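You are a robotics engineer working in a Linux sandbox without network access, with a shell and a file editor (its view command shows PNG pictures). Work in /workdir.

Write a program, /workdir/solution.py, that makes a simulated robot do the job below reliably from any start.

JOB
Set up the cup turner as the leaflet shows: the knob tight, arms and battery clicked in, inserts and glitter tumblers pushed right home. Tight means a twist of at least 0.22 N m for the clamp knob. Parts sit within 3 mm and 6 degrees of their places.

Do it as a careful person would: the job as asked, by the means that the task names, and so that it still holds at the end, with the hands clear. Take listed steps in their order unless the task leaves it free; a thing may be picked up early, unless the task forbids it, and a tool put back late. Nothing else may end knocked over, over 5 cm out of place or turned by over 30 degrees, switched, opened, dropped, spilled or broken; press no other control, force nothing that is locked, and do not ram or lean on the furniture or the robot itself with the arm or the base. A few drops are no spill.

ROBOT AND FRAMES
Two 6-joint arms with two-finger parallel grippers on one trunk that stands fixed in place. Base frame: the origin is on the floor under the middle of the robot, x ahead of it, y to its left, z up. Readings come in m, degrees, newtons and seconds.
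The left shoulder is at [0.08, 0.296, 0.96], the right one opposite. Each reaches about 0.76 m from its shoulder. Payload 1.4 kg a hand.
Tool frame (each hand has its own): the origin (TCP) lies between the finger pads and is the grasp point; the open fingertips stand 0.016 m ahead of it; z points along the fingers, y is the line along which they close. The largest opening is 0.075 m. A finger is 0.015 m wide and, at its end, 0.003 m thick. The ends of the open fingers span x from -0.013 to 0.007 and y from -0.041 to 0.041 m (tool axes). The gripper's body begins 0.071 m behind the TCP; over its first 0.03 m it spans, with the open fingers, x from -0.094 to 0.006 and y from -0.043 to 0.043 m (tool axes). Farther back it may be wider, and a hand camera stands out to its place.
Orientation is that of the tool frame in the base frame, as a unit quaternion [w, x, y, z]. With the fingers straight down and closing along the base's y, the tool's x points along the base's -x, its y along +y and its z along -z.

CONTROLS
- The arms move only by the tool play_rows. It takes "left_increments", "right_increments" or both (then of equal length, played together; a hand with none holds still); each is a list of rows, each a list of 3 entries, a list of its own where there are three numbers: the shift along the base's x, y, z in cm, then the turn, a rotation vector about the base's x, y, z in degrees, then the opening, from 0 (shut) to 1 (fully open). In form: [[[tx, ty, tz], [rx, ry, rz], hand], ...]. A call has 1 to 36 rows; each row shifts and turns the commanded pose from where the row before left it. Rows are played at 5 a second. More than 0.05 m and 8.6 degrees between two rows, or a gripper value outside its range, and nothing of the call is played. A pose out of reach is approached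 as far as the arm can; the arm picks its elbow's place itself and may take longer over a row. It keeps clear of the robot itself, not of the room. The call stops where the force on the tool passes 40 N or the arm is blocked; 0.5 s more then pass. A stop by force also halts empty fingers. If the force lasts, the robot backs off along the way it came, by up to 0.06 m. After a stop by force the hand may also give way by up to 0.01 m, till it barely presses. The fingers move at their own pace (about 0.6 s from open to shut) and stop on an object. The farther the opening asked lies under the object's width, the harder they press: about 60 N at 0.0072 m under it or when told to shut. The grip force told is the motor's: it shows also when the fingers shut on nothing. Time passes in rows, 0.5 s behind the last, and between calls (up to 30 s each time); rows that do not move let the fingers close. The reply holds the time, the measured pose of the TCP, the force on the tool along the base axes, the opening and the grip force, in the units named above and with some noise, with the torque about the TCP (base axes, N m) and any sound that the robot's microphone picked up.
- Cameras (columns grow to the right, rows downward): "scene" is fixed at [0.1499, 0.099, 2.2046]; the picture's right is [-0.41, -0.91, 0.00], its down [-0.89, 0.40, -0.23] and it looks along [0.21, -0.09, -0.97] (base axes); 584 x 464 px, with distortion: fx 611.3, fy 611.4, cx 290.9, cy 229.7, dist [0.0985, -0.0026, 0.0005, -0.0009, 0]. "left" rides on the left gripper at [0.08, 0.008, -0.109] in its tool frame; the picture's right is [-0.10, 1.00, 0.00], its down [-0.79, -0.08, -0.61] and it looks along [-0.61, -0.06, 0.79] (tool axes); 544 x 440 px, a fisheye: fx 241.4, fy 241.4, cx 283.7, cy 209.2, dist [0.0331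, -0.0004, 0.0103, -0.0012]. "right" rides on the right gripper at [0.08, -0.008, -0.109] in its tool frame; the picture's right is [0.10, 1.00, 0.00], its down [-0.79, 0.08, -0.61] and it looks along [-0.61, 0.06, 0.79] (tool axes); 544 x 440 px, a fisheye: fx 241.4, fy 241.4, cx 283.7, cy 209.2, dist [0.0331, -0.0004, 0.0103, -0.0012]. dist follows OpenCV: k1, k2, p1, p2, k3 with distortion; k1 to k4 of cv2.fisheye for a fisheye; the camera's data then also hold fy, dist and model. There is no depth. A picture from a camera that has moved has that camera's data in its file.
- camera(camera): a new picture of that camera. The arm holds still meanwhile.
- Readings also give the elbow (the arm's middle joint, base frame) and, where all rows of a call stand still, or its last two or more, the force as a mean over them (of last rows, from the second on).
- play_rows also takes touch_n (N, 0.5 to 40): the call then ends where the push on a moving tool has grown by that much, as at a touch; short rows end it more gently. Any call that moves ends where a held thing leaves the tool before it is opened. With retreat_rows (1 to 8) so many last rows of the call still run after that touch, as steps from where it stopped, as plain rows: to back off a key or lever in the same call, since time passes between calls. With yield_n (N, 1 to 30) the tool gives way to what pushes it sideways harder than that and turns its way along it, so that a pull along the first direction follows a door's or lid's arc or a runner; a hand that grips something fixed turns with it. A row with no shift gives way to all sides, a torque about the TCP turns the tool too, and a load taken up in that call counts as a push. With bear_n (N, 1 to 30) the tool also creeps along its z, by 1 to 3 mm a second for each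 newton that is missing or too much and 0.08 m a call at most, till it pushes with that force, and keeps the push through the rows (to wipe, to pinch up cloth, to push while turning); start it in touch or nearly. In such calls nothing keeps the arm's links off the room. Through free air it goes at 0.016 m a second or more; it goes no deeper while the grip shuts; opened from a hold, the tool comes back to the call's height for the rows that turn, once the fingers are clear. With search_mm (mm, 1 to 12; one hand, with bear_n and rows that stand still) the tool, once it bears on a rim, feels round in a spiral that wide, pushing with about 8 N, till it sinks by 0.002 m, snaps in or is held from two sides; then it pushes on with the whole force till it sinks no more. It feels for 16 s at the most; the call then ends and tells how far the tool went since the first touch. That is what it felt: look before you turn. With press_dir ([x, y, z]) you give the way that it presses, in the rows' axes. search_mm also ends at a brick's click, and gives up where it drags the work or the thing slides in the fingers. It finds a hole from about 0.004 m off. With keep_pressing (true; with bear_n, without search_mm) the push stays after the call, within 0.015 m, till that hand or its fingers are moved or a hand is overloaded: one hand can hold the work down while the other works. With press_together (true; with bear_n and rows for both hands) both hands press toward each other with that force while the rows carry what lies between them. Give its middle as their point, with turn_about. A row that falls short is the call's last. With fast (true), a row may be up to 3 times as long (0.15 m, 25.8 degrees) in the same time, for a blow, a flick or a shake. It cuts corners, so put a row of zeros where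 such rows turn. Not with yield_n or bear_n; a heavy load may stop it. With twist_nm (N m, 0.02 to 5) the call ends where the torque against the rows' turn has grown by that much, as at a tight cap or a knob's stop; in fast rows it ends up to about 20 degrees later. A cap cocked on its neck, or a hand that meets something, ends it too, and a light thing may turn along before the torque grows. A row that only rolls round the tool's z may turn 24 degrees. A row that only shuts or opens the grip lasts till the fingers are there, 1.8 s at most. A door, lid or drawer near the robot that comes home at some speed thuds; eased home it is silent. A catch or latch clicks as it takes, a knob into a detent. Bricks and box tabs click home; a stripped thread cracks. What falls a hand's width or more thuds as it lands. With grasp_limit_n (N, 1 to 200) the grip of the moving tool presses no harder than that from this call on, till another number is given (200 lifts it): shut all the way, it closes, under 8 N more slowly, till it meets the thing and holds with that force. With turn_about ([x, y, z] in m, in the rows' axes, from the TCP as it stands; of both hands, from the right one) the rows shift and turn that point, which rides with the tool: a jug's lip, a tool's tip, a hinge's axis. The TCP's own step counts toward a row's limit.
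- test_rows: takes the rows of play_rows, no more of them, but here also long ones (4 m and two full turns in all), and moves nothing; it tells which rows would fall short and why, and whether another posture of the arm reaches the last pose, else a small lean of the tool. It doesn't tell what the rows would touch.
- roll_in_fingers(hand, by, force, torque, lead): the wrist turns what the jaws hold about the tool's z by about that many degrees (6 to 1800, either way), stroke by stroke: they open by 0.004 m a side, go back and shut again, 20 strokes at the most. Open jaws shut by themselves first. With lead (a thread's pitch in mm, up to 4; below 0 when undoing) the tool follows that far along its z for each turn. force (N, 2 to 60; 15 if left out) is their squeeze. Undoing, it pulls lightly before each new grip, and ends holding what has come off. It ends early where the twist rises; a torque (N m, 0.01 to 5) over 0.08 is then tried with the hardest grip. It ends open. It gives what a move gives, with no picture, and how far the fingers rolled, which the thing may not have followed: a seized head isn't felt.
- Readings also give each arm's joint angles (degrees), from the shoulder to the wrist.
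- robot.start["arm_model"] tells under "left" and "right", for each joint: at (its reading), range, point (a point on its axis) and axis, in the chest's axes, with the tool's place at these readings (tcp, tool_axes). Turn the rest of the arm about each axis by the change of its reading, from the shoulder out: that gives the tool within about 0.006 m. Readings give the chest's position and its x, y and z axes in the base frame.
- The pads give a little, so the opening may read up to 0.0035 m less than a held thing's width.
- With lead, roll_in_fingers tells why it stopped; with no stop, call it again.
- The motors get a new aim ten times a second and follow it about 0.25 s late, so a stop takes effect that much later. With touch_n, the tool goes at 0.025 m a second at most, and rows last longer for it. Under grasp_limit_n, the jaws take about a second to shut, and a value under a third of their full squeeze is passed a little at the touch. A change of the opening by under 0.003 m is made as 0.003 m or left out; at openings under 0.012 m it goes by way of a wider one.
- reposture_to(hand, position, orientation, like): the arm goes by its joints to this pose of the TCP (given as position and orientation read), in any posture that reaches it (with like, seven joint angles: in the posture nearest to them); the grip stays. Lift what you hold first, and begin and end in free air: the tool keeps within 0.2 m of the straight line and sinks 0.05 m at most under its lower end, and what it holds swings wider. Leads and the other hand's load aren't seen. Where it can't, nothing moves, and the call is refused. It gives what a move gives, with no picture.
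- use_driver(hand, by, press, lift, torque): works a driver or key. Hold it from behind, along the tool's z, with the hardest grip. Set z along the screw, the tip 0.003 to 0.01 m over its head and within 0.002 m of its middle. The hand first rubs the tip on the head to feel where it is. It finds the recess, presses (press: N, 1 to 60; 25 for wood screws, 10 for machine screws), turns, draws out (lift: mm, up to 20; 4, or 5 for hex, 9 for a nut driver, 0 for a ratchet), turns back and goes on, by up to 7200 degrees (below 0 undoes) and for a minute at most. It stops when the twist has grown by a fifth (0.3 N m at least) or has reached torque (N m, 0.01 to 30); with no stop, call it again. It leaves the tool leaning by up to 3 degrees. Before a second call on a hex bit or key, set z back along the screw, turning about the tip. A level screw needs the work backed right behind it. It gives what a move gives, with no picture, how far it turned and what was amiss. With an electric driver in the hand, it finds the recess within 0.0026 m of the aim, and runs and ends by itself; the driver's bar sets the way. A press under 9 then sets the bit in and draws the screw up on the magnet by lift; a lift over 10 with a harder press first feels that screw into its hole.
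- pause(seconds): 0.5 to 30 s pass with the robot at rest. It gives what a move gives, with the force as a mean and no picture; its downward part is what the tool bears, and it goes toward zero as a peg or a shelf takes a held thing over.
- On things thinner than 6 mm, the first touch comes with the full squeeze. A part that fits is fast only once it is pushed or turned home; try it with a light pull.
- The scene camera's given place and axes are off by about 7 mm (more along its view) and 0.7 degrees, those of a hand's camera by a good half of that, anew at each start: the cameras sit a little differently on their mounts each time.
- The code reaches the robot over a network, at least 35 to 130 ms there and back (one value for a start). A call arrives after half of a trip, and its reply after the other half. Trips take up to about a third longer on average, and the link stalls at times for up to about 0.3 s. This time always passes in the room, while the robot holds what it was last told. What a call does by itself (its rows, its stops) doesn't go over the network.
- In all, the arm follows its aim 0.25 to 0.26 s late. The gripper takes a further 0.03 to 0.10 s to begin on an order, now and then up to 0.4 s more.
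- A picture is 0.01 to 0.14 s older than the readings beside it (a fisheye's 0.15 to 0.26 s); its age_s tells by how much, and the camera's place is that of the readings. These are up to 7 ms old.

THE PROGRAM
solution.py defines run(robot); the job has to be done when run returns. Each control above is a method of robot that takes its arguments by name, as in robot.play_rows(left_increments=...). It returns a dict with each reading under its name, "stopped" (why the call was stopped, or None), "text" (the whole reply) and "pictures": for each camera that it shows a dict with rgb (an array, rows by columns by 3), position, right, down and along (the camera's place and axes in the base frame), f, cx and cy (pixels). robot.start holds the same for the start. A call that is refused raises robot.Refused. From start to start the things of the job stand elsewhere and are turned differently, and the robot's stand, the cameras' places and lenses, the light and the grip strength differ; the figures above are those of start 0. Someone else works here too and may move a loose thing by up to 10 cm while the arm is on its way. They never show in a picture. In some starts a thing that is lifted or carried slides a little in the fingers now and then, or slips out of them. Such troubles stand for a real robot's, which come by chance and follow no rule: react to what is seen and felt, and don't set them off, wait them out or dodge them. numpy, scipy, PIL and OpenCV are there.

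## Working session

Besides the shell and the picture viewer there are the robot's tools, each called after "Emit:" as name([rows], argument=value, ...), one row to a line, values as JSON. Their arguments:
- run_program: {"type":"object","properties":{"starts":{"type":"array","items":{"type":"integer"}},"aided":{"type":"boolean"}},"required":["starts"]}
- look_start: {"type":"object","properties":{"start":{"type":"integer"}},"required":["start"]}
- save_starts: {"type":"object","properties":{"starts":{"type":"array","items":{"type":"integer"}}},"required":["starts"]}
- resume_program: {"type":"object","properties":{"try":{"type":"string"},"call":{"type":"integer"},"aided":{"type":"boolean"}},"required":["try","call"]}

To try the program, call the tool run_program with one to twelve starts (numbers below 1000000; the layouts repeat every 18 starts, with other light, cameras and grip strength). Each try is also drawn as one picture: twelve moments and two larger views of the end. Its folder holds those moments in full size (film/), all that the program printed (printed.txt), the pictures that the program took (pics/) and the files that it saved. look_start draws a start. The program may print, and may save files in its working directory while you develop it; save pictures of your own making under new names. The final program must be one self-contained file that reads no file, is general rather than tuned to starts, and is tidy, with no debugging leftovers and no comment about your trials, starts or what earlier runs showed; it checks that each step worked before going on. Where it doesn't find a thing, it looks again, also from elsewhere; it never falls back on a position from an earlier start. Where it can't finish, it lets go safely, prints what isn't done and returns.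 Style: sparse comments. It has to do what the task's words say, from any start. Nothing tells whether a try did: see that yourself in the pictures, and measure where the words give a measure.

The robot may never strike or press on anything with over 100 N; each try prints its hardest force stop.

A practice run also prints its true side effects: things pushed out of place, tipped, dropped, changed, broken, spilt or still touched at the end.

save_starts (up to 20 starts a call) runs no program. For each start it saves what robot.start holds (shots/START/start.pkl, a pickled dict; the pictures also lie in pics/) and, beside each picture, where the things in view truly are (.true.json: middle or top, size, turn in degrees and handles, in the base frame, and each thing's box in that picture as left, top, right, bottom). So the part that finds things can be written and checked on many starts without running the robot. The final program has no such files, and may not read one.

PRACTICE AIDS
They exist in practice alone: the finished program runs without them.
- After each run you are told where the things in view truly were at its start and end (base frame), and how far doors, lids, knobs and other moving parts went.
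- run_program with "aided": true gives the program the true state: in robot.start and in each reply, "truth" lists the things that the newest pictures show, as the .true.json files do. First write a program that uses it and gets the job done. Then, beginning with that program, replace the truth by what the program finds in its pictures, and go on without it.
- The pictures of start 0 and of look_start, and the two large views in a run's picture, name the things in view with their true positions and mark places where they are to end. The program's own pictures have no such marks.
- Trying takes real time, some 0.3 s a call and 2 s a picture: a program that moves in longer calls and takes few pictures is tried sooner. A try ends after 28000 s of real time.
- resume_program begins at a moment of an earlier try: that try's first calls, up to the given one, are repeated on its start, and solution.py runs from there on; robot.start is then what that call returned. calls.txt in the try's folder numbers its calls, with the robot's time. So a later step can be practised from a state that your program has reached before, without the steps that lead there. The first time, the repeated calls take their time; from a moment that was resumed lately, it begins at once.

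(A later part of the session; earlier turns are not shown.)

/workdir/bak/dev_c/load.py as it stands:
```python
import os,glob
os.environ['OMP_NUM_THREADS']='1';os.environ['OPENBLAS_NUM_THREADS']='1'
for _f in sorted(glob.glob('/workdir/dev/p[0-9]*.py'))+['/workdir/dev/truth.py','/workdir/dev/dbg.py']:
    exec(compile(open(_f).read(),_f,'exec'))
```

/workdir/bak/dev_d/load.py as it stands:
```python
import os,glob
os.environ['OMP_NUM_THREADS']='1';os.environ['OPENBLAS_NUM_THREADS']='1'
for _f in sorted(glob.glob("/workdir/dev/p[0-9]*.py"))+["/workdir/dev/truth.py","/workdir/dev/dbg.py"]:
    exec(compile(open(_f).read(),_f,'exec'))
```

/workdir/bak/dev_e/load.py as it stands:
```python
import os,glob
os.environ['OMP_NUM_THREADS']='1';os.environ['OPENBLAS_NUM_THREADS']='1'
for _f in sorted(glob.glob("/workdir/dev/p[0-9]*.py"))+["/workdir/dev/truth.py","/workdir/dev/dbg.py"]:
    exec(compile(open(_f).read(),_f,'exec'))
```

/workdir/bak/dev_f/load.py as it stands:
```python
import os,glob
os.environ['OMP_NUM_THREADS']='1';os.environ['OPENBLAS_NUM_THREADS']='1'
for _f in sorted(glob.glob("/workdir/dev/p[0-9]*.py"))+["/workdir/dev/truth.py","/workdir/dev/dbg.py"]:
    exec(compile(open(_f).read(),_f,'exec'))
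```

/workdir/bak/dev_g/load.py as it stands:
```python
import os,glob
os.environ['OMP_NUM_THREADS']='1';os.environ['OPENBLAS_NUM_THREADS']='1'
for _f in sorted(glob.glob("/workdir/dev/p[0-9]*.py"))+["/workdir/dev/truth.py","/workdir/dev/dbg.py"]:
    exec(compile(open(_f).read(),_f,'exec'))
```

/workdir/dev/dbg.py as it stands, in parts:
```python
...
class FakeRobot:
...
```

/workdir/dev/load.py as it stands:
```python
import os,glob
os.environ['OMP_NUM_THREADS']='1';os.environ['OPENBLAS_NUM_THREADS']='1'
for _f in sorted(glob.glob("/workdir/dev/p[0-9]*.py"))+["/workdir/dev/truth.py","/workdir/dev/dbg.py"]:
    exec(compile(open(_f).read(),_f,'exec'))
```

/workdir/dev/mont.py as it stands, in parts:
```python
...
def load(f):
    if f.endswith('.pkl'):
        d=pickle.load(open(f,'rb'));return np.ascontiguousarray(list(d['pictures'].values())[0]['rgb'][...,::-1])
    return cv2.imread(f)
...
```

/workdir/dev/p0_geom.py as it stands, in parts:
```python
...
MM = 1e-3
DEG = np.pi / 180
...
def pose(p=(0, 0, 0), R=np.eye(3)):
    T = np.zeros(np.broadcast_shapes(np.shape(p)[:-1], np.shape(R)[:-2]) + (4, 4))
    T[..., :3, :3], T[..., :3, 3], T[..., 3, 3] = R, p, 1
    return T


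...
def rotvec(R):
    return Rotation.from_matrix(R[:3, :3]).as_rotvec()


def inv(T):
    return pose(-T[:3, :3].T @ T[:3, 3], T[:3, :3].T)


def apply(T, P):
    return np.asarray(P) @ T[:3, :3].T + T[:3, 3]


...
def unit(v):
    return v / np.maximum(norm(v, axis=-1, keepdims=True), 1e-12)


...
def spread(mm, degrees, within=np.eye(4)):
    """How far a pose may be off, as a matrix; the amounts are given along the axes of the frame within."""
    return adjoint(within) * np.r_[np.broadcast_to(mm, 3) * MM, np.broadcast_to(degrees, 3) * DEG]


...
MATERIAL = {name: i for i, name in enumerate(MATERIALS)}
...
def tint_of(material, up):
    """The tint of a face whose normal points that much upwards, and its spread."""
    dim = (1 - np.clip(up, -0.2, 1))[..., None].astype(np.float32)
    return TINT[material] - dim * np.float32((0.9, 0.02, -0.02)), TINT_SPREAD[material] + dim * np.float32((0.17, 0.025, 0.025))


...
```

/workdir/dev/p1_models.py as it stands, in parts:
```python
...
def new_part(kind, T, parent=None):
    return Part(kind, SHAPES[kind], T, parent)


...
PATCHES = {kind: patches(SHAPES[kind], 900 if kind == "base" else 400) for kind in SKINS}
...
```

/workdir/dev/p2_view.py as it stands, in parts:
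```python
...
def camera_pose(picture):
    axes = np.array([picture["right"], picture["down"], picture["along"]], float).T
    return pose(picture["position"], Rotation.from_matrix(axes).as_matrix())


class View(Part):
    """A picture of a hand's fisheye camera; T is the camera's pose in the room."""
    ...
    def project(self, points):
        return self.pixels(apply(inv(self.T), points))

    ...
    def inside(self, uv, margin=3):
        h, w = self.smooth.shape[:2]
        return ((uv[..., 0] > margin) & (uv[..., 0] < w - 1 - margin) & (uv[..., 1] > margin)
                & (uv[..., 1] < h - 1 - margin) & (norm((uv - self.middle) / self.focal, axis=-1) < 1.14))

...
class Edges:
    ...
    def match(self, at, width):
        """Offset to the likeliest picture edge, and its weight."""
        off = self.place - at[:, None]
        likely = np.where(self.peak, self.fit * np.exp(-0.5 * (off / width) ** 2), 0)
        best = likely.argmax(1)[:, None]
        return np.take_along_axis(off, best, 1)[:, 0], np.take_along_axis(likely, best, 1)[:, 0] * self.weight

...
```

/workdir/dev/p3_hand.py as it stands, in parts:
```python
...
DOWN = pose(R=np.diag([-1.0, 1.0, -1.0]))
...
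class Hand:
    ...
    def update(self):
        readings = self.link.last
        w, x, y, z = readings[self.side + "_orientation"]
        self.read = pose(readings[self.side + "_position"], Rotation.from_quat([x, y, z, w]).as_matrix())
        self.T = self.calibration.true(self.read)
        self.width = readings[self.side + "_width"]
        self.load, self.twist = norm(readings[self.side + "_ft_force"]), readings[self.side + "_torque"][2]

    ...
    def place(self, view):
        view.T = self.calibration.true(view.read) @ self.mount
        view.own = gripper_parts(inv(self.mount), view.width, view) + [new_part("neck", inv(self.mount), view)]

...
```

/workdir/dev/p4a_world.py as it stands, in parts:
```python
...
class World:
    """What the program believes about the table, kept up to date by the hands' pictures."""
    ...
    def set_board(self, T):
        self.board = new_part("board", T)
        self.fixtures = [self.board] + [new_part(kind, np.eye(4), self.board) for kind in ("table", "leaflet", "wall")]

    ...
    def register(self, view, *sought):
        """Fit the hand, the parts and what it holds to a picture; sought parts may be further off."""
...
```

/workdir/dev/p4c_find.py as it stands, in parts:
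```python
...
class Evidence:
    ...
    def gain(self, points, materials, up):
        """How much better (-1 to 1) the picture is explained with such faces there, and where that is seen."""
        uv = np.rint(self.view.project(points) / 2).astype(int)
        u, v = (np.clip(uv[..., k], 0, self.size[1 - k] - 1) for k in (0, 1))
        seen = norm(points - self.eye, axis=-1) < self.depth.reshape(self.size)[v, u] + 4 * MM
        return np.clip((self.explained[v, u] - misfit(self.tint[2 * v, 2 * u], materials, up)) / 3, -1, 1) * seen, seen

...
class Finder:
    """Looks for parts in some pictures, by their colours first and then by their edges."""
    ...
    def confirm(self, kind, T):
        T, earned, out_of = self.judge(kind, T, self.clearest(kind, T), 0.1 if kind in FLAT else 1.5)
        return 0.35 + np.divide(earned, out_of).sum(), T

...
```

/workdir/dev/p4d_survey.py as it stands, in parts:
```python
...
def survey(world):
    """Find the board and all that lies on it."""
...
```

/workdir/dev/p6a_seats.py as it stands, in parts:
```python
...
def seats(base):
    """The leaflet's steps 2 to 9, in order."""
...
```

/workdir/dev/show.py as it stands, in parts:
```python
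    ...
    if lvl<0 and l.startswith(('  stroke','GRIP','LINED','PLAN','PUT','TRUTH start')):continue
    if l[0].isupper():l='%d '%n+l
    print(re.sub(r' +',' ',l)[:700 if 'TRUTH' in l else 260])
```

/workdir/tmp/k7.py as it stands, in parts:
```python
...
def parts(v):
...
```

```bash
cd /workdir && sed -i "s/if l\[0\].isupper()/if l[:1].isupper()/" dev/show.py && python3 dev/show.py 29_202 312 405 1 | cut -c1-215 | head -60
```

```text
313 GRIP pan 57.2 of 58.0 [-0.6 -1.6 -0.9|0.2 -0.3 -0.2]
 look #315 left q0.65 corr [0.4 0.0 1.1|0.0 -0.0 0.1]
 held q0.43 moved [-1.0 -0.1 1.7|-0.5 -0.2 0.3] err [-5.9 1.5 1.1] y-127.0 t0
 look #318 left q0.60 corr [0.6 -0.4 -0.9|0.1 0.1 0.1]
 sought base q0.61 moved [-0.2 -0.6 -0.1|0.0 -0.0 0.1] err [-7.5 -0.9 1.2] y-90.0 t0
 held q0.43 moved [-0.3 0.1 1.2|0.2 -1.8 0.1] true(base) [-33. 68. 72.] err [ 0.4 -0.7 0.8] t1
 look #320 left q0.58 corr [0.1 -0.1 0.4|-0.0 0.0 -0.0]
 sought base q0.57 moved [-0.1 -0.3 -0.0|0.0 -0.0 0.1] err [-7.6 -1.2 1.2] y-90.0 t0
 held q0.42 moved [0.4 0.0 -0.2|0.1 -0.2 -0.0] true(base) [-34. 68. 48.] err [ 1.9 0.2 -0. ] t1
 look #324 left q0.54 corr [-0.3 0.1 0.0|0.2 0.1 -0.1]
 sought base q0.50 moved [-0.2 -0.2 -0.1|0.0 -0.0 0.0] err [-7.8 -1.4 1.1] y-90.0 t0
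 held q0.40 moved [-0.2 0.1 0.2|-0.1 0.1 -0.1] true(base) [-33. 69. 37.] err [ 2.1 -1.3 0.3] t1
328 LINED left drip pan [-0.0 -1.1 -0.4|-0.1 -0.0 -0.2] t18/y0
   push 0.4/2.3/5 0.6/5.0/7 0.7/7.9/8 1.3/9.8/11
 look #334 left q0.56 corr [-0.1 0.6 0.1|-0.2 -0.0 -0.1]
 sought base q0.53 moved [0.1 -0.2 0.0|0.0 -0.0 0.1] err [-7.7 -1.6 1.2] y-90.0 t0
 held q0.40 moved [-0.8 0.2 0.5|0.2 0.1 0.2] true(base) [-33. 68. 29.] err [1.2 0.4 1. ] t1
334 SLID left drip pan travel 3.6 offsets 4.1 0.5 0.7
335 TROUBLE left drip pan the left drip pan didn't go in
 look #342 right q0.62 corr [1.0 -0.1 -0.6|0.0 0.2 -0.1] bar:148/0.37
 sought base q0.63 moved [0.6 2.1 0.1|-0.1 -0.0 -0.2] err [-7.1 0.6 1.3] y-90.0 t0
 relocate base 1 stayed 1.19 found 1.22 [0.4 0.8 -1.0|0.1 -0.2 -0.1]
 look #347 left q0.60 corr [-0.1 0.2 -0.8|0.1 -0.1 0.1]
 sought base q0.62 moved [-0.3 -1.3 -0.0|0.0 -0.0 0.1] err [-7.5 -0.7 1.3] y-90.0 t0
 held q0.42 moved [0.7 -0.2 -0.5|0.1 -0.3 -0.2] true(base) [-34. 69. 69.] err [ 1.5 -0.5 1.6] t1
 look #349 left q0.58 corr [0.1 0.4 0.4|-0.1 0.0 -0.1]
 sought base q0.57 moved [-0.3 -0.5 -0.0|0.0 -0.0 0.0] err [-7.8 -1.2 1.3] y-90.0 t0
 held q0.42 moved [0.2 -0.1 -0.2|-0.1 0.1 0.0] true(base) [-34. 69. 48.] err [ 1.7 -1. 0.8] t2
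 look #353 left q0.55 corr [0.0 0.2 0.3|0.0 0.0 -0.0]
 sought base q0.52 moved [-0.0 0.0 -0.0|0.0 -0.0 0.1] err [-7.9 -1.2 1.2] y-90.0 t0
 held q0.39 moved [-0.2 0.1 0.2|-0.0 0.0 -0.0] true(base) [-33. 68. 36.] err [1.4 0.2 0.6] t1
357 LINED left drip pan [-0.2 0.0 0.6|0.2 0.1 -0.3] t18/y0
   push 1.5/0.5/3 1.8/3.0/6 2.1/5.6/8 2.4/8.0/11
 look #363 left q0.54 corr [-0.1 -0.2 -0.2|0.0 -0.1 0.0]
 sought base q0.51 moved [0.1 0.2 0.0|0.0 0.0 0.0] err [-7.8 -1.1 1.2] y-90.0 t0
 held q0.43 moved [-0.4 0.0 0.2|-0.1 0.2 0.0] true(base) [-32. 68. 29.] err [ 1.5 -0.4 0.3] t1
363 SLID left drip pan travel 4.6 offsets 3.4 1.1 0.3
 look #366 left q0.61 corr [0.5 -0.1 0.5|-0.0 0.1 0.1]
 sought base q0.61 moved [0.3 0.1 0.1|0.0 -0.0 -0.1] err [-7.5 -1. 1.3] y-90.0 t0
 sought pan q0.62 moved [-0.2 0.4 -1.5|1.1 1.1 -0.1] true(base) [-32. 69. 25.] err [-0.2 -0.8 3.2] t0
366 SITS left drip pan 276 0.62 offsets 2.3 0.7 1.5 True False
366 HOME left drip pan
366 TIME left drip pan 588.6
366 PLAN pan 5.5 [('right', 't19/y0', '[-3.4 0.0 11.4|0.0 160.0 0.0]', (0.008), 0)]
 look #371 right q0.52 corr [0.5 0.0 -0.2|0.0 -0.2 0.1]
 sought pan q0.46 moved [0.5 0.1 0.4|-0.8 1.5 -1.4] err [-5.9 -0.5 -0.7] y134.0 t0
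 relocate pan 1 stayed 1.33 found 1.16 [-2.6 0.1 1.2|0.7 -0.5 0.0]
 look #375 right q0.49 corr [1.0 0.5 0.3|-0.0 0.0 -0.0]
 sought pan q0.46 moved [-0.8 -0.1 0.7|0.7 0.2 0.2] err [-6.8 -1.6 0.7] y134.0 t0
379 GRIP pan 57.2 of 58.0 [0.5 3.4 -0.2|-1.0 0.2 0.5]
 look #381 right q0.58 corr [0.5 -0.2 0.5|-0.0 0.1 0.0]
 held q0.36 moved [-0.8 -0.1 1.1|0.2 -0.5 0.4] err [-6.9 -1.4 1.4] y134.0 t0
 look #384 right q0.54 corr [-0.1 -0.8 -1.3|0.1 -0.0 -0.2]
 sought base q0.50 moved [0.3 1.0 -0.1|-0.0 -0.0 -0.5] err [-6.9 -0.1 1.2] y-90.0 t0
 held q0.34 moved [0.6 0.0 0.1|-0.2 -0.9 -0.3] true(base) [-34. -28. 71.] err [ 1.4 -0. 1.8] t0
 look #386 right q0.50 corr [-0.2 -0.3 0.5|0.2 -0.1 -0.1] base:533/0.44
 sought base q0.44 moved [-0.1 0.2 -0.0|-0.0 -0.0 -0.0] err [-7. 0.1 1.2] y-90.0 t0
 held q0.34 moved [0.4 0.1 -0.3|-0.1 -0.1 0.1] true(base) [-35. -27. 48.] err [ 3. -1.5 1.9] t1
 look #390 right q0.47 corr [0.2 0.3 0.2|-0.2 0.1 -0.0] base:542/0.38
 sought base q0.38 moved [0.0 -0.2 -0.1|-0.0 -0.0 0.0] err [-7. -0.1 1.1] y-90.0 t0
```

```bash
cd /workdir && python3 dev/show.py 29_202 507 560 1 | cut -c1-200 | head -32; echo; python3 dev/show.py 29_207 640 720 1 | cut -c1-200 | grep -A14 -m1 "PLAN arm"; echo;  python3 dev/show.py 29_203 556 620 1 | cut -c1-200 | grep -A14 -m1 "PLAN arm"
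```

```text
 look #507 right q0.57 corr [0.7 -0.2 0.7|-0.0 0.1 0.0]
 sought base q0.54 moved [0.2 -0.2 -0.0|-0.0 -0.0 -0.2] err [-7.2 0.5 1.2] y-90.0 t0
 sought pan q0.51 moved [0.6 -0.7 -2.3|0.9 -0.3 -0.4] true(base) [-32. -27. 25.] err [ 1. -1.7 0.3] t0
507 SITS right drip pan 258 0.51 offsets -0.6 0.9 1.0 True False
507 HOME right drip pan
507 TIME right drip pan 776.5
507 PLAN arm 5.4 [('left', 't29/y0', '[34.0 0.0 8.7|0.0 150.0 0.0]', (0.008), 0)]
 look #512 left q0.55 corr [-0.8 -0.2 -0.2|0.1 0.0 -0.1] arm:139/0.40
 sought arm q0.40 moved [-0.1 -0.9 -0.2|0.2 0.1 0.7] true(base) [-88. 172. 12.] err [-0.1 -1. -0.7] t90
 relocate arm 1 stayed 0.56 found 0.51 [-0.1 -0.3 -0.3|-0.6 -0.9 0.4]
 look #516 left q0.52 corr [0.5 -0.0 0.3|0.1 -0.1 -0.2] base:451/0.43 arm:143/0.24
 sought arm q0.24 moved [0.0 0.0 0.0|0.0 0.0 0.0] true(base) [-88. 172. 12.] err [ 0.8 -1.3 -0.8] t90
 look #517 left q0.53 corr [-0.0 0.6 0.3|-0.2 0.1 0.0] base:445/0.44 arm:142/0.25
 sought arm q0.25 moved [-0.9 -0.3 0.6|-0.2 -0.2 -0.1] true(base) [-88. 172. 12.] err [ 0.1 -1.5 -0.2] t90
 relocate arm 1 stayed 0.08 found 0.16 [78.6 -34.1 8.5|-10.7 5.7 131.8]
 look #521 left q0.65 corr [0.7 0.4 0.1|0.0 0.0 -0.0]
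 relocate arm 2 stayed 0.34 found 0.00 [0.0 0.0 0.0|0.0 0.0 0.0]
 look #525 left q0.63 corr [0.7 0.0 -0.4|-0.0 0.1 -0.2]
 relocate arm 3 stayed 0.50 found 0.00 [0.0 0.0 0.0|0.0 0.0 0.0]
 look #529 left q0.66 corr [0.9 0.7 -0.2|0.2 0.3 0.2]
 relocate arm 4 stayed 0.64 found 0.00 [0.0 0.0 0.0|0.0 0.0 0.0]
529 PLAN arm 5.4 [('left', 't29/y0', '[34.0 0.0 8.7|0.0 150.0 0.0]', (0.008), 0)]
 look #532 left q0.56 corr [-0.1 -0.1 0.1|-0.0 0.1 -0.0] arm:148/0.36
 sought arm q0.36 moved [0.0 -1.1 -0.1|0.1 -0.1 1.0] true(base) [-88. 172. 12.] err [ 0.4 -1.2 -0.9] t90
 relocate arm 1 stayed 0.56 found 0.56 [-0.2 -0.0 0.0|-0.5 -0.5 0.0]
 look #536 left q0.53 corr [-0.0 0.8 0.2|-0.1 0.0 -0.2] base:463/0.44 arm:145/0.24
 sought arm q0.24 moved [0.0 0.0 0.0|0.0 0.0 0.0] true(base) [-88. 172. 12.] err [ 1.2 -1.3 -1.1] t90
 look #537 left q0.51 corr [0.0 0.1 0.2|-0.0 -0.0 -0.0] base:475/0.42 arm:146/0.22
 sought arm q0.22 moved [0.0 0.0 0.0|0.0 0.0 0.0] true(base) [-88. 172. 12.] err [ 1.4 -1.4 -1.2] t90
 relocate arm 1 stayed 0.04 found 0.12 [83.0 21.0 0.3|-0.7 -1.0 -152.3]
 look #541 left q0.62 corr [1.0 0.4 0.7|0.1 0.0 -0.0]
 relocate arm 2 stayed 0.32 found 0.00 [0.0 0.0 0.0|0.0 0.0 0.0]

705 PLAN arm 5.5 [('left', 't29/y-4', '[34.0 0.0 8.7|0.0 150.0 0.0]', (0.008), 0)]
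 look #710 left q0.58 corr [-0.1 0.5 0.2|0.1 0.1 -0.2] arm:124/0.38
 sought arm q0.38 moved [0.2 -2.4 -0.4|0.2 0.4 1.7] err [-6.6 -0.4 -0.3] y-96.0 t90
 relocate arm 1 stayed 0.19 found 0.35 [-106.4 -10.2 -7.5|2.3 -12.5 30.8]
 look #714 left q0.64 corr [0.3 0.0 0.1|-0.1 0.1 -0.3]
 relocate arm 2 stayed 0.59 found 0.00 [0.0 0.0 0.0|0.0 0.0 0.0]
 look #718 left q0.63 corr [-0.7 1.3 -0.2|0.0 0.2 -0.1]
 relocate arm 3 stayed 0.75 found 0.00 [0.0 0.0 0.0|0.0 0.0 0.0]
718 PLAN arm 5.5 [('left', 't29/y-4', '[34.0 0.0 8.7|0.0 150.0 0.0]', (0.008), 0)]

558 PLAN arm 5.5 [('right', 't29/y0', '[34.0 0.0 8.7|0.0 150.0 0.0]', (0.008), 0)]
 look #563 right q0.56 corr [-0.2 -0.7 0.3|-0.0 0.2 0.1] arm:150/0.35
 sought arm q0.35 moved [-1.2 3.2 0.3|0.5 -0.3 -0.7] true(base) [ -94. -172. 12.] err [ 2.1 -0.3 -0.1] t90
 relocate arm 1 stayed 0.75 found 0.00 [0.0 0.0 0.0|0.0 0.0 0.0]
 look #567 right q0.55 corr [-0.2 0.1 -0.3|-0.0 -0.1 0.1] arm:143/0.25
 sought arm q0.25 moved [0.0 0.0 0.0|0.0 0.0 0.0] true(base) [ -94. -172. 12.] err [ 2.3 -0.4 0.2] t90
 look #568 right q0.54 corr [0.4 0.1 0.5|0.0 0.0 -0.0] arm:144/0.25
 sought arm q0.25 moved [0.0 0.0 0.0|0.0 0.0 0.0] true(base) [ -94. -172. 12.] err [ 2.3 -0.4 0.1] t90
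 relocate arm 1 stayed 0.28 found 0.04 [67.0 -18.5 -0.5|0.9 0.6 159.9]
 look #572 right q0.68 corr [0.6 0.9 -0.3|-0.0 -0.0 -0.1]
 relocate arm 2 stayed 0.62 found 0.61 [0.5 0.4 -0.4|-0.5 -0.4 -0.3]
 look #576 right q0.61 corr [-0.3 -0.1 -0.1|-0.0 0.1 0.1] pan:208/0.41
 relocate arm 3 stayed 0.74 found 0.75 [0.5 0.3 -0.4|-0.5 -0.0 0.2]
576 PLAN arm 5.5 [('right', 't29/y0', '[34.0 0.0 8.7|0.0 150.0 0.0]', (0.008), 0)]
 look #579 right q0.59 corr [0.7 0.9 -0.1|-0.1 0.1 -0.0] arm:149/0.35
```

```bash
cd /workdir && python3 - <<'EOF'
import cv2,numpy as np
ims=[]
for s,n in ((202,512),(202,516),(207,710),(203,567)):
    im=cv2.imread('runs/029_start%d/v%04d.jpg'%(s,n))[260:860,250:850];cv2.putText(im,'%d %d'%(s,n),(4,18),0,.6,(0,255,255),2);ims.append(im)
cv2.imwrite('tmp/a.png',np.vstack([np.hstack(ims[:2]),np.hstack(ims[2:])]))
EOF
```

```text
(no output)
```

View /workdir/tmp/a.png

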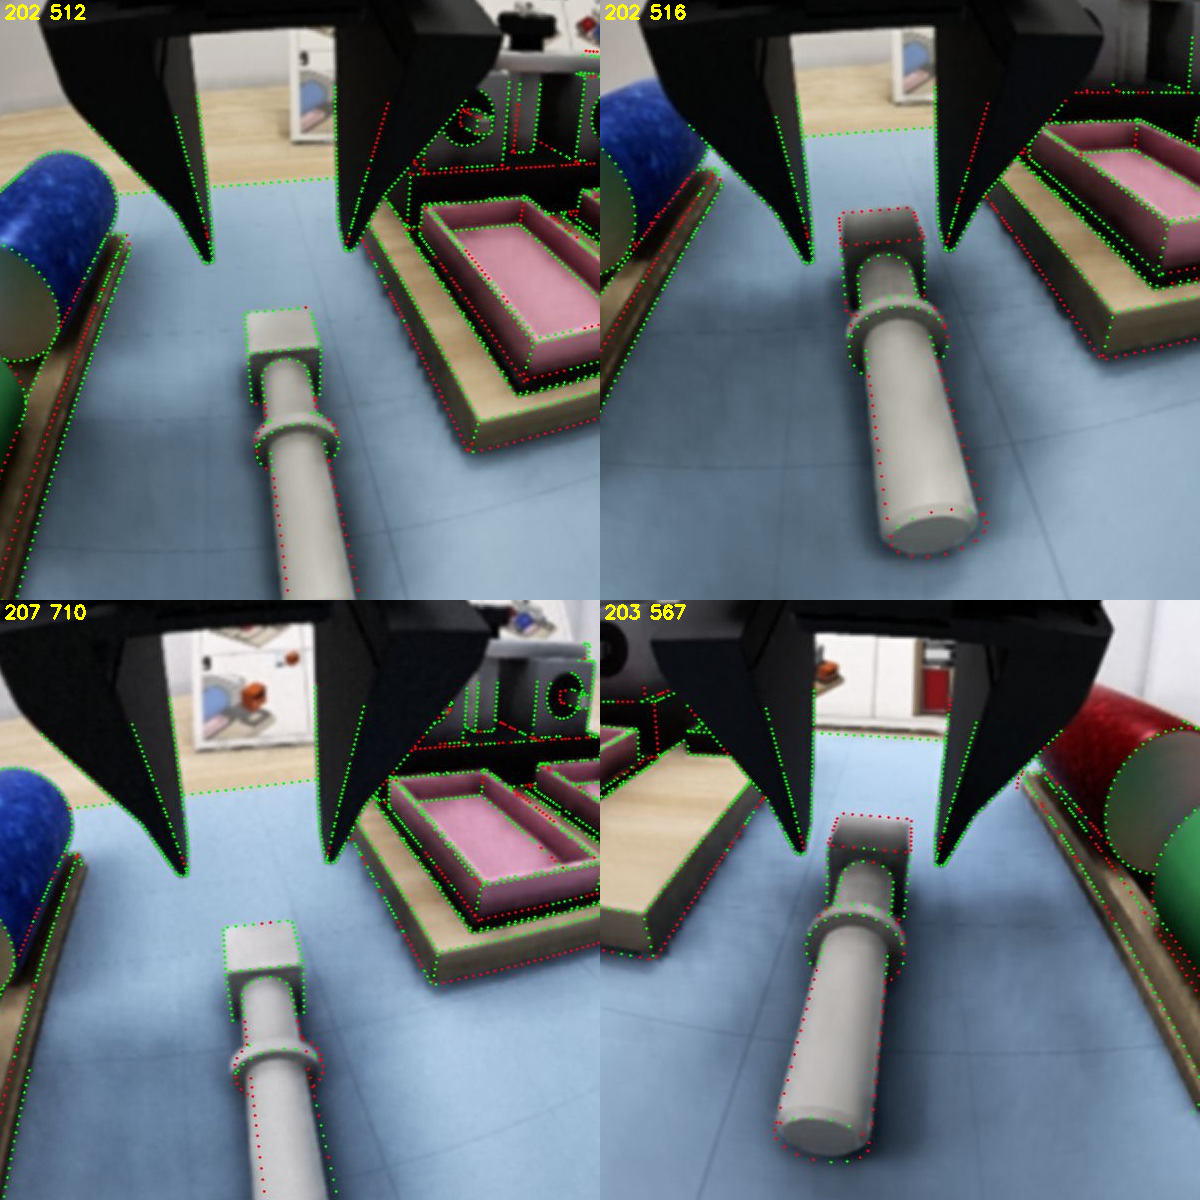

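```bash
cd /workdir && ls runs/029_start202/pics | sed -n '1,6p'; ls runs/029_start202/pics | wc -l; grep -c . runs/029_start202/calls.txt; grep -n "camera" runs/029_start202/calls.txt | awk -F: '$1>505 && $1<535' | cut -c1-150; du -sh runs; df -h /workdir | tail -1; sed -n 1,30p dev/dbg.py | cut -c1-200
```

```text
000_left.json
000_left.png
000_right.json
000_right.png
000_scene.json
000_scene.png
786
1763
507:507 776.5 s camera
512:512 785.0 s camera
516:516 790.5 s camera
517:517 791.2 s camera
521:521 795.0 s camera
525:525 800.7 s camera
529:529 809.6 s camera
532:532 815.1 s camera
1.9G	runs
/dev/vda        252G  3.7G   78G   5% /
import pickle,json,glob,os,sys,time
sys.path.insert(0,'/workdir/dev')
from mont import mont
def start_truth(i):
    th={}
    for c in ['scene','left','right']:
        for t in json.load(open(f'/workdir/shots/{i%18}/pics/000_{c}.true.json'))['things']:
            th.setdefault((t['name'],tuple(t['centre'])),t)
    return list(th.values())
def tool_pose(rep,h):
    q=rep[h+'_orientation'];return pose(rep[h+'_position'],Rotation.from_quat([q[1],q[2],q[3],q[0]]).as_matrix())
def draw(view,parts,scene,sc=3,crop=None,flip=True):
    im=cv2.resize((view.smooth[...,::-1]*255).astype(np.uint8),None,fx=sc,fy=sc,interpolation=cv2.INTER_CUBIC)
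    e=Edges(view,parts,scene,4)
    if e.count:
        off,w=e.match(np.zeros(e.count),1.0)
        for (u,v),ww in zip(e.uv,w/e.weight):
            cv2.circle(im,(int(((u+.5)*sc-.5)*8),int(((v+.5)*sc-.5)*8)),9 if sc>=3 else 6,(0,255,0) if ww>0.25 else (0,0,255),-1,cv2.LINE_AA,3)
    if crop:im=im[int(crop[1]*sc):int(crop[3]*sc),int(crop[0]*sc):int(crop[2]*sc)]
    return np.ascontiguousarray(im[::-1,::-1]) if flip else im
def mount_of(i,h):
    s=pickle.load(open(f'/workdir/shots/{i}/start.pkl','rb'))
    return inv(tool_pose(s,h))@camera_pose(s['pictures'][h])
class FakeRobot:
    def __init__(s,i): s.start=pickle.load(open(f'/workdir/shots/{i}/start.pkl','rb'))
def fake_world(i):
    w=World(FakeRobot(i));tl=truth_list(start_truth(i));B=[T for k,T in tl if k=='board']
    if B:B=B[0]
    else:
        a=[T for k,T in tl if k=='arm'];B=pose(np.mean([T[:3,3] for T in a],0)*(1,1,0)+(0,0,.748),a[0][:3,:3])@shift(73)
```

```bash
cd /workdir && grep -c camera runs/029_start202/calls.txt; ls runs/029_start202/pics | sed -n '7,12p;780,786p' | tr '\n' ' '; cat runs/029_start202/pics/005_left.json | tr -d ' \n' | cut -c1-600; echo; sed -n '/def recorded/,/return/p' dev/dbg.py | cut -c1-220
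```

```text
390
001_scene.json 001_scene.png 005_left.json 005_left.png 008_left.json 008_left.png 979_right.png 985_left.json 985_left.png 992_right.json 992_right.png 997_left.json 997_left.png {"position":[0.1628,0.4662,1.0773],"right":[0.3445,0.9378,0.0423],"down":[0.4883,-0.2175,0.8451],"along":[0.8018,-0.2705,-0.5329],"f":241.4,"cx":283.7,"cy":209.2,"fy":241.4,"dist":[0.0331,-0.0004,0.0103,-0.0012],"model":"fisheye","age_s":0.203}

def recorded(k):
    r=Rec(k);w=World(r);views=[];th={}
    for side,rd,pic,tr in r.D:
        h=w.hands[side=='right'];w.link.last=rd;h.update();r.cur=pic;views.append(h.picture())
        for t in tr:th.setdefault((t['name'],tuple(np.round(t['centre'],2))),t)
    for h,sg in zip(w.hands,(1,-1)):
        w.link.last=r.D[0 if sg>0 else 5][1];h.update();h.update=lambda:None
    return w,views,list(th.values())
```

Emit:
save_starts(starts=[199,200,202,203,205,207,210,213])

```text
shots/199: start.pkl, pics/000_scene.true.json, pics/000_right.true.json, pics/000_left.true.json
shots/200: start.pkl, pics/000_scene.true.json, pics/000_right.true.json, pics/000_left.true.json
shots/202: start.pkl, pics/000_scene.true.json, pics/000_right.true.json, pics/000_left.true.json
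shots/203: start.pkl, pics/000_scene.true.json, pics/000_right.true.json, pics/000_left.true.json
shots/205: start.pkl, pics/000_scene.true.json, pics/000_right.true.json, pics/000_left.true.json
shots/207: start.pkl, pics/000_scene.true.json, pics/000_right.true.json, pics/000_left.true.json
shots/210: start.pkl, pics/000_scene.true.json, pics/000_right.true.json, pics/000_left.true.json
shots/213: start.pkl, pics/000_scene.true.json, pics/000_right.true.json, pics/000_left.true.json
```

```bash
cd /workdir && cat > tmp/rp.py <<'EOF'
exec(open('/workdir/dev/load.py').read())
from PIL import Image
np.set_printoptions(precision=2,suppress=True,linewidth=200)
def LOG(*a):print(*a)
def P6(T): return '[%s|%s]'%(' '.join('%.1f'%v for v in T[:3,3]*1e3),' '.join('%.1f'%v for v in rotvec(T)/DEG))
class Old:
    def __init__(s,run,k):
        s.d=f'/workdir/runs/{run:03d}_start{k}';s.k=k;s.w=World(FakeRobot(k));s.widths=[]
        for l in open(s.d+'/log.txt'):
            m=re.match(r'  #(\d+) t\d+ play (\w).* w([\d.]+) g',l)
            if m:s.widths.append((int(m[1]),m[2],float(m[3])*MM))
        s.pics={int(os.path.basename(f).split('_')[0]):f for f in glob.glob(s.d+'/pics/*_[lr]*.png')}
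        for h in s.w.hands:h.update=lambda:None;h.T=pose((0.2,h.sign*0.5,1.1))@DOWN
    def view(s,n):
        f=s.pics[n];p=json.load(open(f[:-3]+'json'));p['rgb']=np.array(Image.open(f).convert('RGB'));side='left' if 'left' in f else 'right'
        h=s.w.hands[side=='right'];v=View(p,camera_pose(p));h.width=([0.075]+[w for m,c,w in s.widths if m<n and c==side[0]])[-1]
        v.hand,v.read,v.width=h,v.T@inv(h.told_mount),h.width;h.place(v);return v
    def surveyed(s):
        w=s.w;f=f'/workdir/tmp/old{s.k}.pkl';views=[s.view(n) for n in sorted(s.pics)[1:11]]
        if not os.path.exists(f):
            g=globals();lr,sk=g['look_round'],g['seek'];g['look_round']=lambda w:views;g['seek']=lambda *a:None
            survey(w);g['look_round'],g['seek']=lr,sk
            pickle.dump((w.board.T,[(h.mount,{a:b for a,b in h.calibration.__dict__.items() if a!='linkage'}) for h in w.hands],[(p.kind,p.T,p.slack,p.lost) for p in w.parts]),open(f,'wb'))
        B,hs,ps=pickle.load(open(f,'rb'));w.set_board(B);w.parts=[]
        for h,(m,c) in zip(w.hands,hs):h.mount=m;h.calibration.__dict__.update(c)
        for kind,T,sl,lost in ps:p=new_part(kind,T);p.slack,p.lost=sl,lost;w.parts.append(p)
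        w.base=w.parts[0]
        for v in views:v.hand.place(v)
        return views
    def mount(s,count):
        s.S=seats(s.w.base)
        for seat in s.S[:count]:
            p=max([p for p in s.w.parts if p.kind==seat.kind and p.parent is None],key=lambda p:p.T[1,3]);p.parent=s.w.base;p.local=seat.local;seat.part=p;p.slack=spread(1,1 if p.kind!='knob' else (1,1,15))
if __name__=='__main__':
    for k in sys.argv[1:]:Old(29,int(k)).surveyed()
EOF
(python3 tmp/rp.py 202 203 200 > tmp/o1.txt 2>&1 & python3 tmp/rp.py 207 213 210 > tmp/o2.txt 2>&1; wait); cat tmp/o1.txt tmp/o2.txt | cut -c1-220
```

```text
SURVEY base 1.46 rest 0.77 rest 0.64 red 1.17 blue 1.23 insert 1.45 insert 1.37 pan 1.37 pan 1.32 motor 1.47 motor 1.32 battery 0.78 bar 1.43 arm 1.42 arm 1.37 knob 1.21
SURVEY base 1.34 rest 0.72 rest 0.51 red 1.23 blue 1.27 insert 1.36 insert 1.23 pan 1.28 pan 1.20 motor 1.37 motor 1.26 battery 1.14 bar 1.42 arm 1.34 arm 1.35 knob 0.81
SURVEY base 1.42 rest 0.71 rest 0.54 red 1.27 blue 1.31 insert 1.40 insert 1.31 pan 1.32 pan 0.52 motor 1.41 motor 1.31 battery 0.00 bar 1.58 arm 1.30 arm 1.34 knob 1.16
SURVEY base 1.28 rest 0.66 rest 0.59 red 1.25 blue 1.25 insert 1.34 insert 1.33 pan 1.31 pan 1.28 motor 1.39 motor 1.17 battery 0.90 bar 1.53 arm 0.77 arm 1.36 knob 1.16
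SURVEY base 1.48 rest 0.81 rest 0.71 red 1.24 blue 1.23 insert 1.39 insert 1.35 pan 1.26 pan 1.15 motor 1.36 motor 1.34 battery 1.14 bar 1.48 arm 1.36 arm 1.38 knob 1.31
SURVEY base 1.52 rest 0.75 rest 0.69 red 1.21 blue 1.29 insert 1.42 insert 1.34 pan 1.28 pan 1.24 motor 1.45 motor 1.27 battery 1.29 bar 1.82 arm 1.32 arm 1.32 knob 1.06
```

```bash
cd /workdir && cat > tmp/a1.py <<'EOF'
exec(open('/workdir/tmp/rp.py').read().split("if __name__")[0])
o=Old(29,202);V=o.surveyed();w=o.w;o.mount(6)
arm=max([p for p in w.parts if p.kind=='arm'],key=lambda p:p.T[1,3])
for n in (None,512,516,521,525,529):
    v=w.register(o.view(n) if n else V[2])
    F=Finder(w,[v],[arm]);e=F.evidence[0]
    pts,nr,mat=PATCHES['arm'];P=apply(arm.T,pts);N=nr@arm.T[:3,:3].T;k=((e.eye-P)*N).sum(1)>0;P,N=P[k],unit(N[k])
    uv=np.rint(v.project(P)).astype(int);ok=v.inside(uv);uv,N,P=uv[ok],N[ok],P[ok];t=e.tint[uv[:,1],uv[:,0]]
    g=e.gain(P,mat[k][ok],N[:,2])[0]
    print(n,'q%.2f'%v.quality,'arm q%.2f'%v.seen[arm][1],'confirm %.2f'%F.confirm('arm',arm.T)[0])
    for lo,hi in ((.85,1.1),(.5,.85),(-.1,.5)):
        s=(N[:,2]>lo)&(N[:,2]<=hi)
        if s.sum():print('   up',lo,s.sum(),'tint',np.median(t[s],0),'model',tint_of(MATERIAL['white'],np.median(N[s,2])[None])[0][0],'gain %.2f'%g[s].mean(),'expl %.1f'%np.median(e.explained[uv[s,1]//2,uv[s,0]//2]),'rgb',np.median(v.smooth[uv[s,1],uv[s,0]],0))
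    b=e.tint[::2,::2].reshape(-1,3)[(e.material==MATERIAL['board'])&(e.depth>0)];print('   board',len(b),np.percentile(b,[10,50,90],axis=0).T.round(2).tolist())
EOF
python3 tmp/a1.py
```

```text
None q0.56 arm q0.51 confirm 1.37
   up 0.85 59 tint [ 0.26  0.15 -0.13] model [ 0.21  0.13 -0.1 ] gain 0.96 expl 5.0 rgb [0.85 0.85 0.83]
   up 0.5 43 tint [ 0.11  0.14 -0.12] model [-0.16  0.12 -0.09] gain 1.00 expl 5.0 rgb [0.71 0.72 0.71]
   up -0.1 87 tint [-0.38  0.1  -0.09] model [-0.68  0.11 -0.08] gain 0.59 expl 5.0 rgb [0.38 0.41 0.42]
   board 11504 [[-0.47, -0.01, 0.12], [-0.01, 0.0, 0.1], [-0.05, -0.0, 0.02]]Traceback (most recent call last):
  File "/workdir/tmp/a1.py", line 5, in <module>
    v=w.register(o.view(n) if n else V[2])
                 ~~~~~~^^^
  File "<string>", line 15, in view
KeyError: 512
```

```bash
cd /workdir && ls runs/029_start202/pics | grep png | sort -n | sed -n '1,16p' | tr '\n' ' '; ls runs/029_start202/pics | grep "^5[0-3].*png" | tr '\n' ' '; grep -n camera runs/029_start202/calls.txt | head -5; grep -m3 "look #" runs/029_start202/log.txt | cut -c1-40
```

```text
000_left.png 000_right.png 000_scene.png 001_scene.png 005_left.png 008_left.png 011_left.png 013_left.png 016_left.png 019_right.png 022_right.png 024_right.png 027_right.png 029_right.png 034_left.png 039_left.png 503_left.png 506_right.png 515_right.png 520_right.png 524_right.png 530_right.png 533_right.png 535_right.png 539_right.png 1:1 0.1 s camera
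5:5 5.1 s camera
7:7 7.8 s camera
9:9 10.2 s camera
11:11 13.0 s camera
 look #28 left q0.62 corr [-0.7 0.3 -0.5
 look #32 left q0.58 corr [-0.2 -0.6 0.5
 look #38 left q0.63 corr [0.7 0.3 1.3|-
```

```bash
cd /workdir && python3 - <<'EOF'
s=open('tmp/rp.py').read()
s=s.replace("""        s.pics={int(os.path.basename(f).split('_')[0]):f for f in glob.glob(s.d+'/pics/*_[lr]*.png')}
""","""        fs=sorted([(int(os.path.basename(f).split('_')[0]),f) for f in glob.glob(s.d+'/pics/*.png')])[3:]
        calls=[int(l.split()[0]) for l in open(s.d+'/calls.txt') if 'camera' in l];assert len(calls)==len(fs),(len(calls),len(fs))
        s.pics={n:f for n,(_,f) in zip(calls,fs) if 'scene' not in f}
""").replace("sorted(s.pics)[1:11]","sorted(s.pics)[:10]")
open('tmp/rp.py','w').write(s)
EOF
rm tmp/old2*.pkl; (python3 tmp/rp.py 202 203 200 > tmp/o1.txt 2>&1 & python3 tmp/rp.py 207 213 210 > tmp/o2.txt 2>&1; wait); cat tmp/o1.txt tmp/o2.txt | cut -c1-220 | grep -v "^SURVEY"; python3 tmp/a1.py
```

```text
None q0.56 arm q0.51 confirm 1.36
   up 0.85 59 tint [ 0.26  0.15 -0.13] model [ 0.21  0.13 -0.1 ] gain 0.96 expl 5.0 rgb [0.85 0.85 0.83]
   up 0.5 43 tint [ 0.11  0.14 -0.12] model [-0.16  0.12 -0.09] gain 1.00 expl 5.0 rgb [0.71 0.72 0.71]
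   up -0.1 87 tint [-0.38  0.1  -0.09] model [-0.68  0.11 -0.08] gain 0.60 expl 5.0 rgb [0.38 0.41 0.42]
   board 11511 [[-0.46, -0.01, 0.12], [-0.01, 0.0, 0.1], [-0.05, -0.0, 0.02]]
512 q0.56 arm q0.40 confirm 0.56
   up 0.85 59 tint [ 0.34  0.17 -0.16] model [ 0.21  0.13 -0.1 ] gain 0.03 expl 5.0 rgb [0.7  0.7  0.67]
   up 0.5 43 tint [ 0.22  0.17 -0.16] model [-0.16  0.12 -0.09] gain 0.23 expl 5.0 rgb [0.6  0.6  0.58]
   up -0.1 61 tint [-0.12  0.15 -0.15] model [-0.68  0.11 -0.08] gain 0.56 expl 5.0 rgb [0.41 0.41 0.41]
   board 13782 [[-0.26, 0.21, 0.36], [-0.01, 0.01, 0.08], [-0.09, -0.01, 0.01]]
516 q0.52 arm q0.24 confirm 0.06
   up 0.85 59 tint [ 0.18  0.18 -0.17] model [ 0.21  0.13 -0.1 ] gain -0.59 expl 5.0 rgb [0.52 0.53 0.52]
   up 0.5 43 tint [ 0.22  0.18 -0.17] model [-0.16  0.12 -0.09] gain -0.18 expl 5.0 rgb [0.57 0.56 0.54]
   up -0.1 68 tint [-0.18  0.15 -0.15] model [-0.68  0.11 -0.08] gain 0.48 expl 5.0 rgb [0.33 0.35 0.35]
   board 17620 [[-0.23, 0.15, 0.42], [-0.01, 0.01, 0.11], [-0.1, -0.01, 0.01]]
521 q0.63 arm q0.43 confirm 1.27
   up 0.85 59 tint [ 0.21  0.15 -0.12] model [ 0.21  0.13 -0.1 ] gain 0.99 expl 5.0 rgb [0.9  0.9  0.88]
   up 0.5 43 tint [ 0.07  0.15 -0.12] model [-0.16  0.12 -0.09] gain 1.00 expl 5.0 rgb [0.78 0.77 0.75]
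   up -0.1 68 tint [-0.28  0.12 -0.1 ] model [-0.68  0.11 -0.08] gain 0.76 expl 5.0 rgb [0.51 0.53 0.53]
   board 13822 [[-0.26, 0.0, 0.07], [-0.02, 0.0, 0.02], [-0.02, -0.0, 0.02]]
525 q0.61 arm q0.45 confirm 1.28
   up 0.85 59 tint [ 0.23  0.15 -0.12] model [ 0.21  0.13 -0.1 ] gain 0.97 expl 5.0 rgb [0.87 0.87 0.84]
   up 0.5 43 tint [ 0.07  0.14 -0.13] model [-0.16  0.12 -0.09] gain 0.99 expl 5.0 rgb [0.74 0.74 0.71]
   up -0.1 86 tint [-0.26  0.1  -0.09] model [-0.69  0.11 -0.08] gain 0.67 expl 5.0 rgb [0.47 0.5  0.51]
   board 10669 [[-0.25, 0.0, 0.11], [-0.01, 0.0, 0.02], [-0.02, -0.0, 0.02]]
529 q0.63 arm q0.54 confirm 1.41
   up 0.85 59 tint [ 0.2   0.15 -0.12] model [ 0.21  0.13 -0.1 ] gain 0.98 expl 5.0 rgb [0.85 0.84 0.82]
   up 0.5 43 tint [ 0.06  0.13 -0.11] model [-0.16  0.12 -0.09] gain 0.98 expl 5.0 rgb [0.7  0.72 0.71]
   up -0.1 77 tint [-0.49  0.11 -0.09] model [-0.68  0.11 -0.08] gain 0.54 expl 5.0 rgb [0.36 0.38 0.39]
   board 8338 [[-0.27, 0.0, 0.1], [-0.02, 0.0, 0.03], [-0.03, -0.0, 0.02]]
```

```bash
cd /workdir && python3 dev/show.py 29_200 0 200 1 | cut -c1-150 | grep -v "TRUTH" | head -40
```

```text
25 SURVEY base 1.41 rest 0.70 rest 0.55 red 1.21 blue 1.29 insert 1.42 insert 1.23 pan 1.33 pan 0.52 motor 1.42 motor 1.34 battery 0.00 bar 1.64 arm 1
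 look #31 left q0.62 corr [-0.5 0.5 -0.5|0.1 -0.1 0.1]
 relocate pan 1 stayed 1.28 found 1.22 [-1.0 -0.5 0.2|2.5 0.5 -0.2]
 look #35 left q0.72 corr [0.7 0.2 0.6|-0.1 0.3 0.1]
 relocate battery 1 stayed -0.61 found 0.00 [0.0 0.0 0.0|0.0 0.0 0.0]
 look #39 left q0.71 corr [-2.2 2.3 1.2|-0.0 -0.0 -0.1]
 relocate battery 2 stayed -0.63 found 0.00 [0.0 0.0 0.0|0.0 0.0 0.0]
 look #45 right q0.63 corr [0.5 0.9 -0.5|0.1 0.2 0.0]
 relocate battery 3 stayed -0.64 found 0.00 [0.0 0.0 0.0|0.0 0.0 0.0]
 look #51 left q0.70 corr [0.9 -0.2 -0.1|-0.0 0.0 0.2]
 relocate battery 4 stayed -0.64 found 0.00 [0.0 0.0 0.0|0.0 0.0 0.0]
 look #55 left q0.70 corr [0.0 1.1 0.7|-0.2 0.1 -0.1]
 relocate battery 4 stayed -0.64 found 0.00 [0.0 0.0 0.0|0.0 0.0 0.0]
 look #61 right q0.64 corr [-0.3 -0.3 0.0|-0.0 -0.0 -0.2]
 relocate battery 4 stayed -0.63 found 0.00 [0.0 0.0 0.0|0.0 0.0 0.0]
 look #67 left q0.68 corr [0.1 0.3 -0.9|0.1 -0.1 0.1]
 relocate battery 4 stayed -0.63 found 0.00 [0.0 0.0 0.0|0.0 0.0 0.0]
 look #73 right q0.59 corr [-0.6 -0.8 0.1|0.1 -0.1 -0.1] insert:114/0.43 arm:136/0.43
 relocate battery 4 stayed -0.61 found 0.00 [0.0 0.0 0.0|0.0 0.0 0.0]
 look #79 left q0.68 corr [0.3 -0.1 0.5|-0.1 -0.0 -0.1]
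 relocate battery 4 stayed -0.59 found 0.00 [0.0 0.0 0.0|0.0 0.0 0.0]
 look #85 right q0.60 corr [-0.3 -1.1 0.1|0.0 -0.0 0.1]
 relocate battery 4 stayed -0.54 found 0.00 [0.0 0.0 0.0|0.0 0.0 0.0]
 look #91 left q0.66 corr [-0.2 1.0 -0.3|0.1 -0.1 -0.1]
 relocate battery 4 stayed -0.46 found 0.00 [0.0 0.0 0.0|0.0 0.0 0.0]
 look #97 right q0.51 corr [0.1 0.8 -0.0|-0.1 -0.0 -0.0] pan:294/0.38 arm:112/0.40
 relocate battery 4 stayed -0.49 found 0.00 [0.0 0.0 0.0|0.0 0.0 0.0]
 look #103 left q0.68 corr [0.3 0.2 0.7|-0.0 0.1 -0.2]
 relocate battery 4 stayed -0.35 found 0.00 [0.0 0.0 0.0|0.0 0.0 0.0]
103 END cpu 116 calls 103
```

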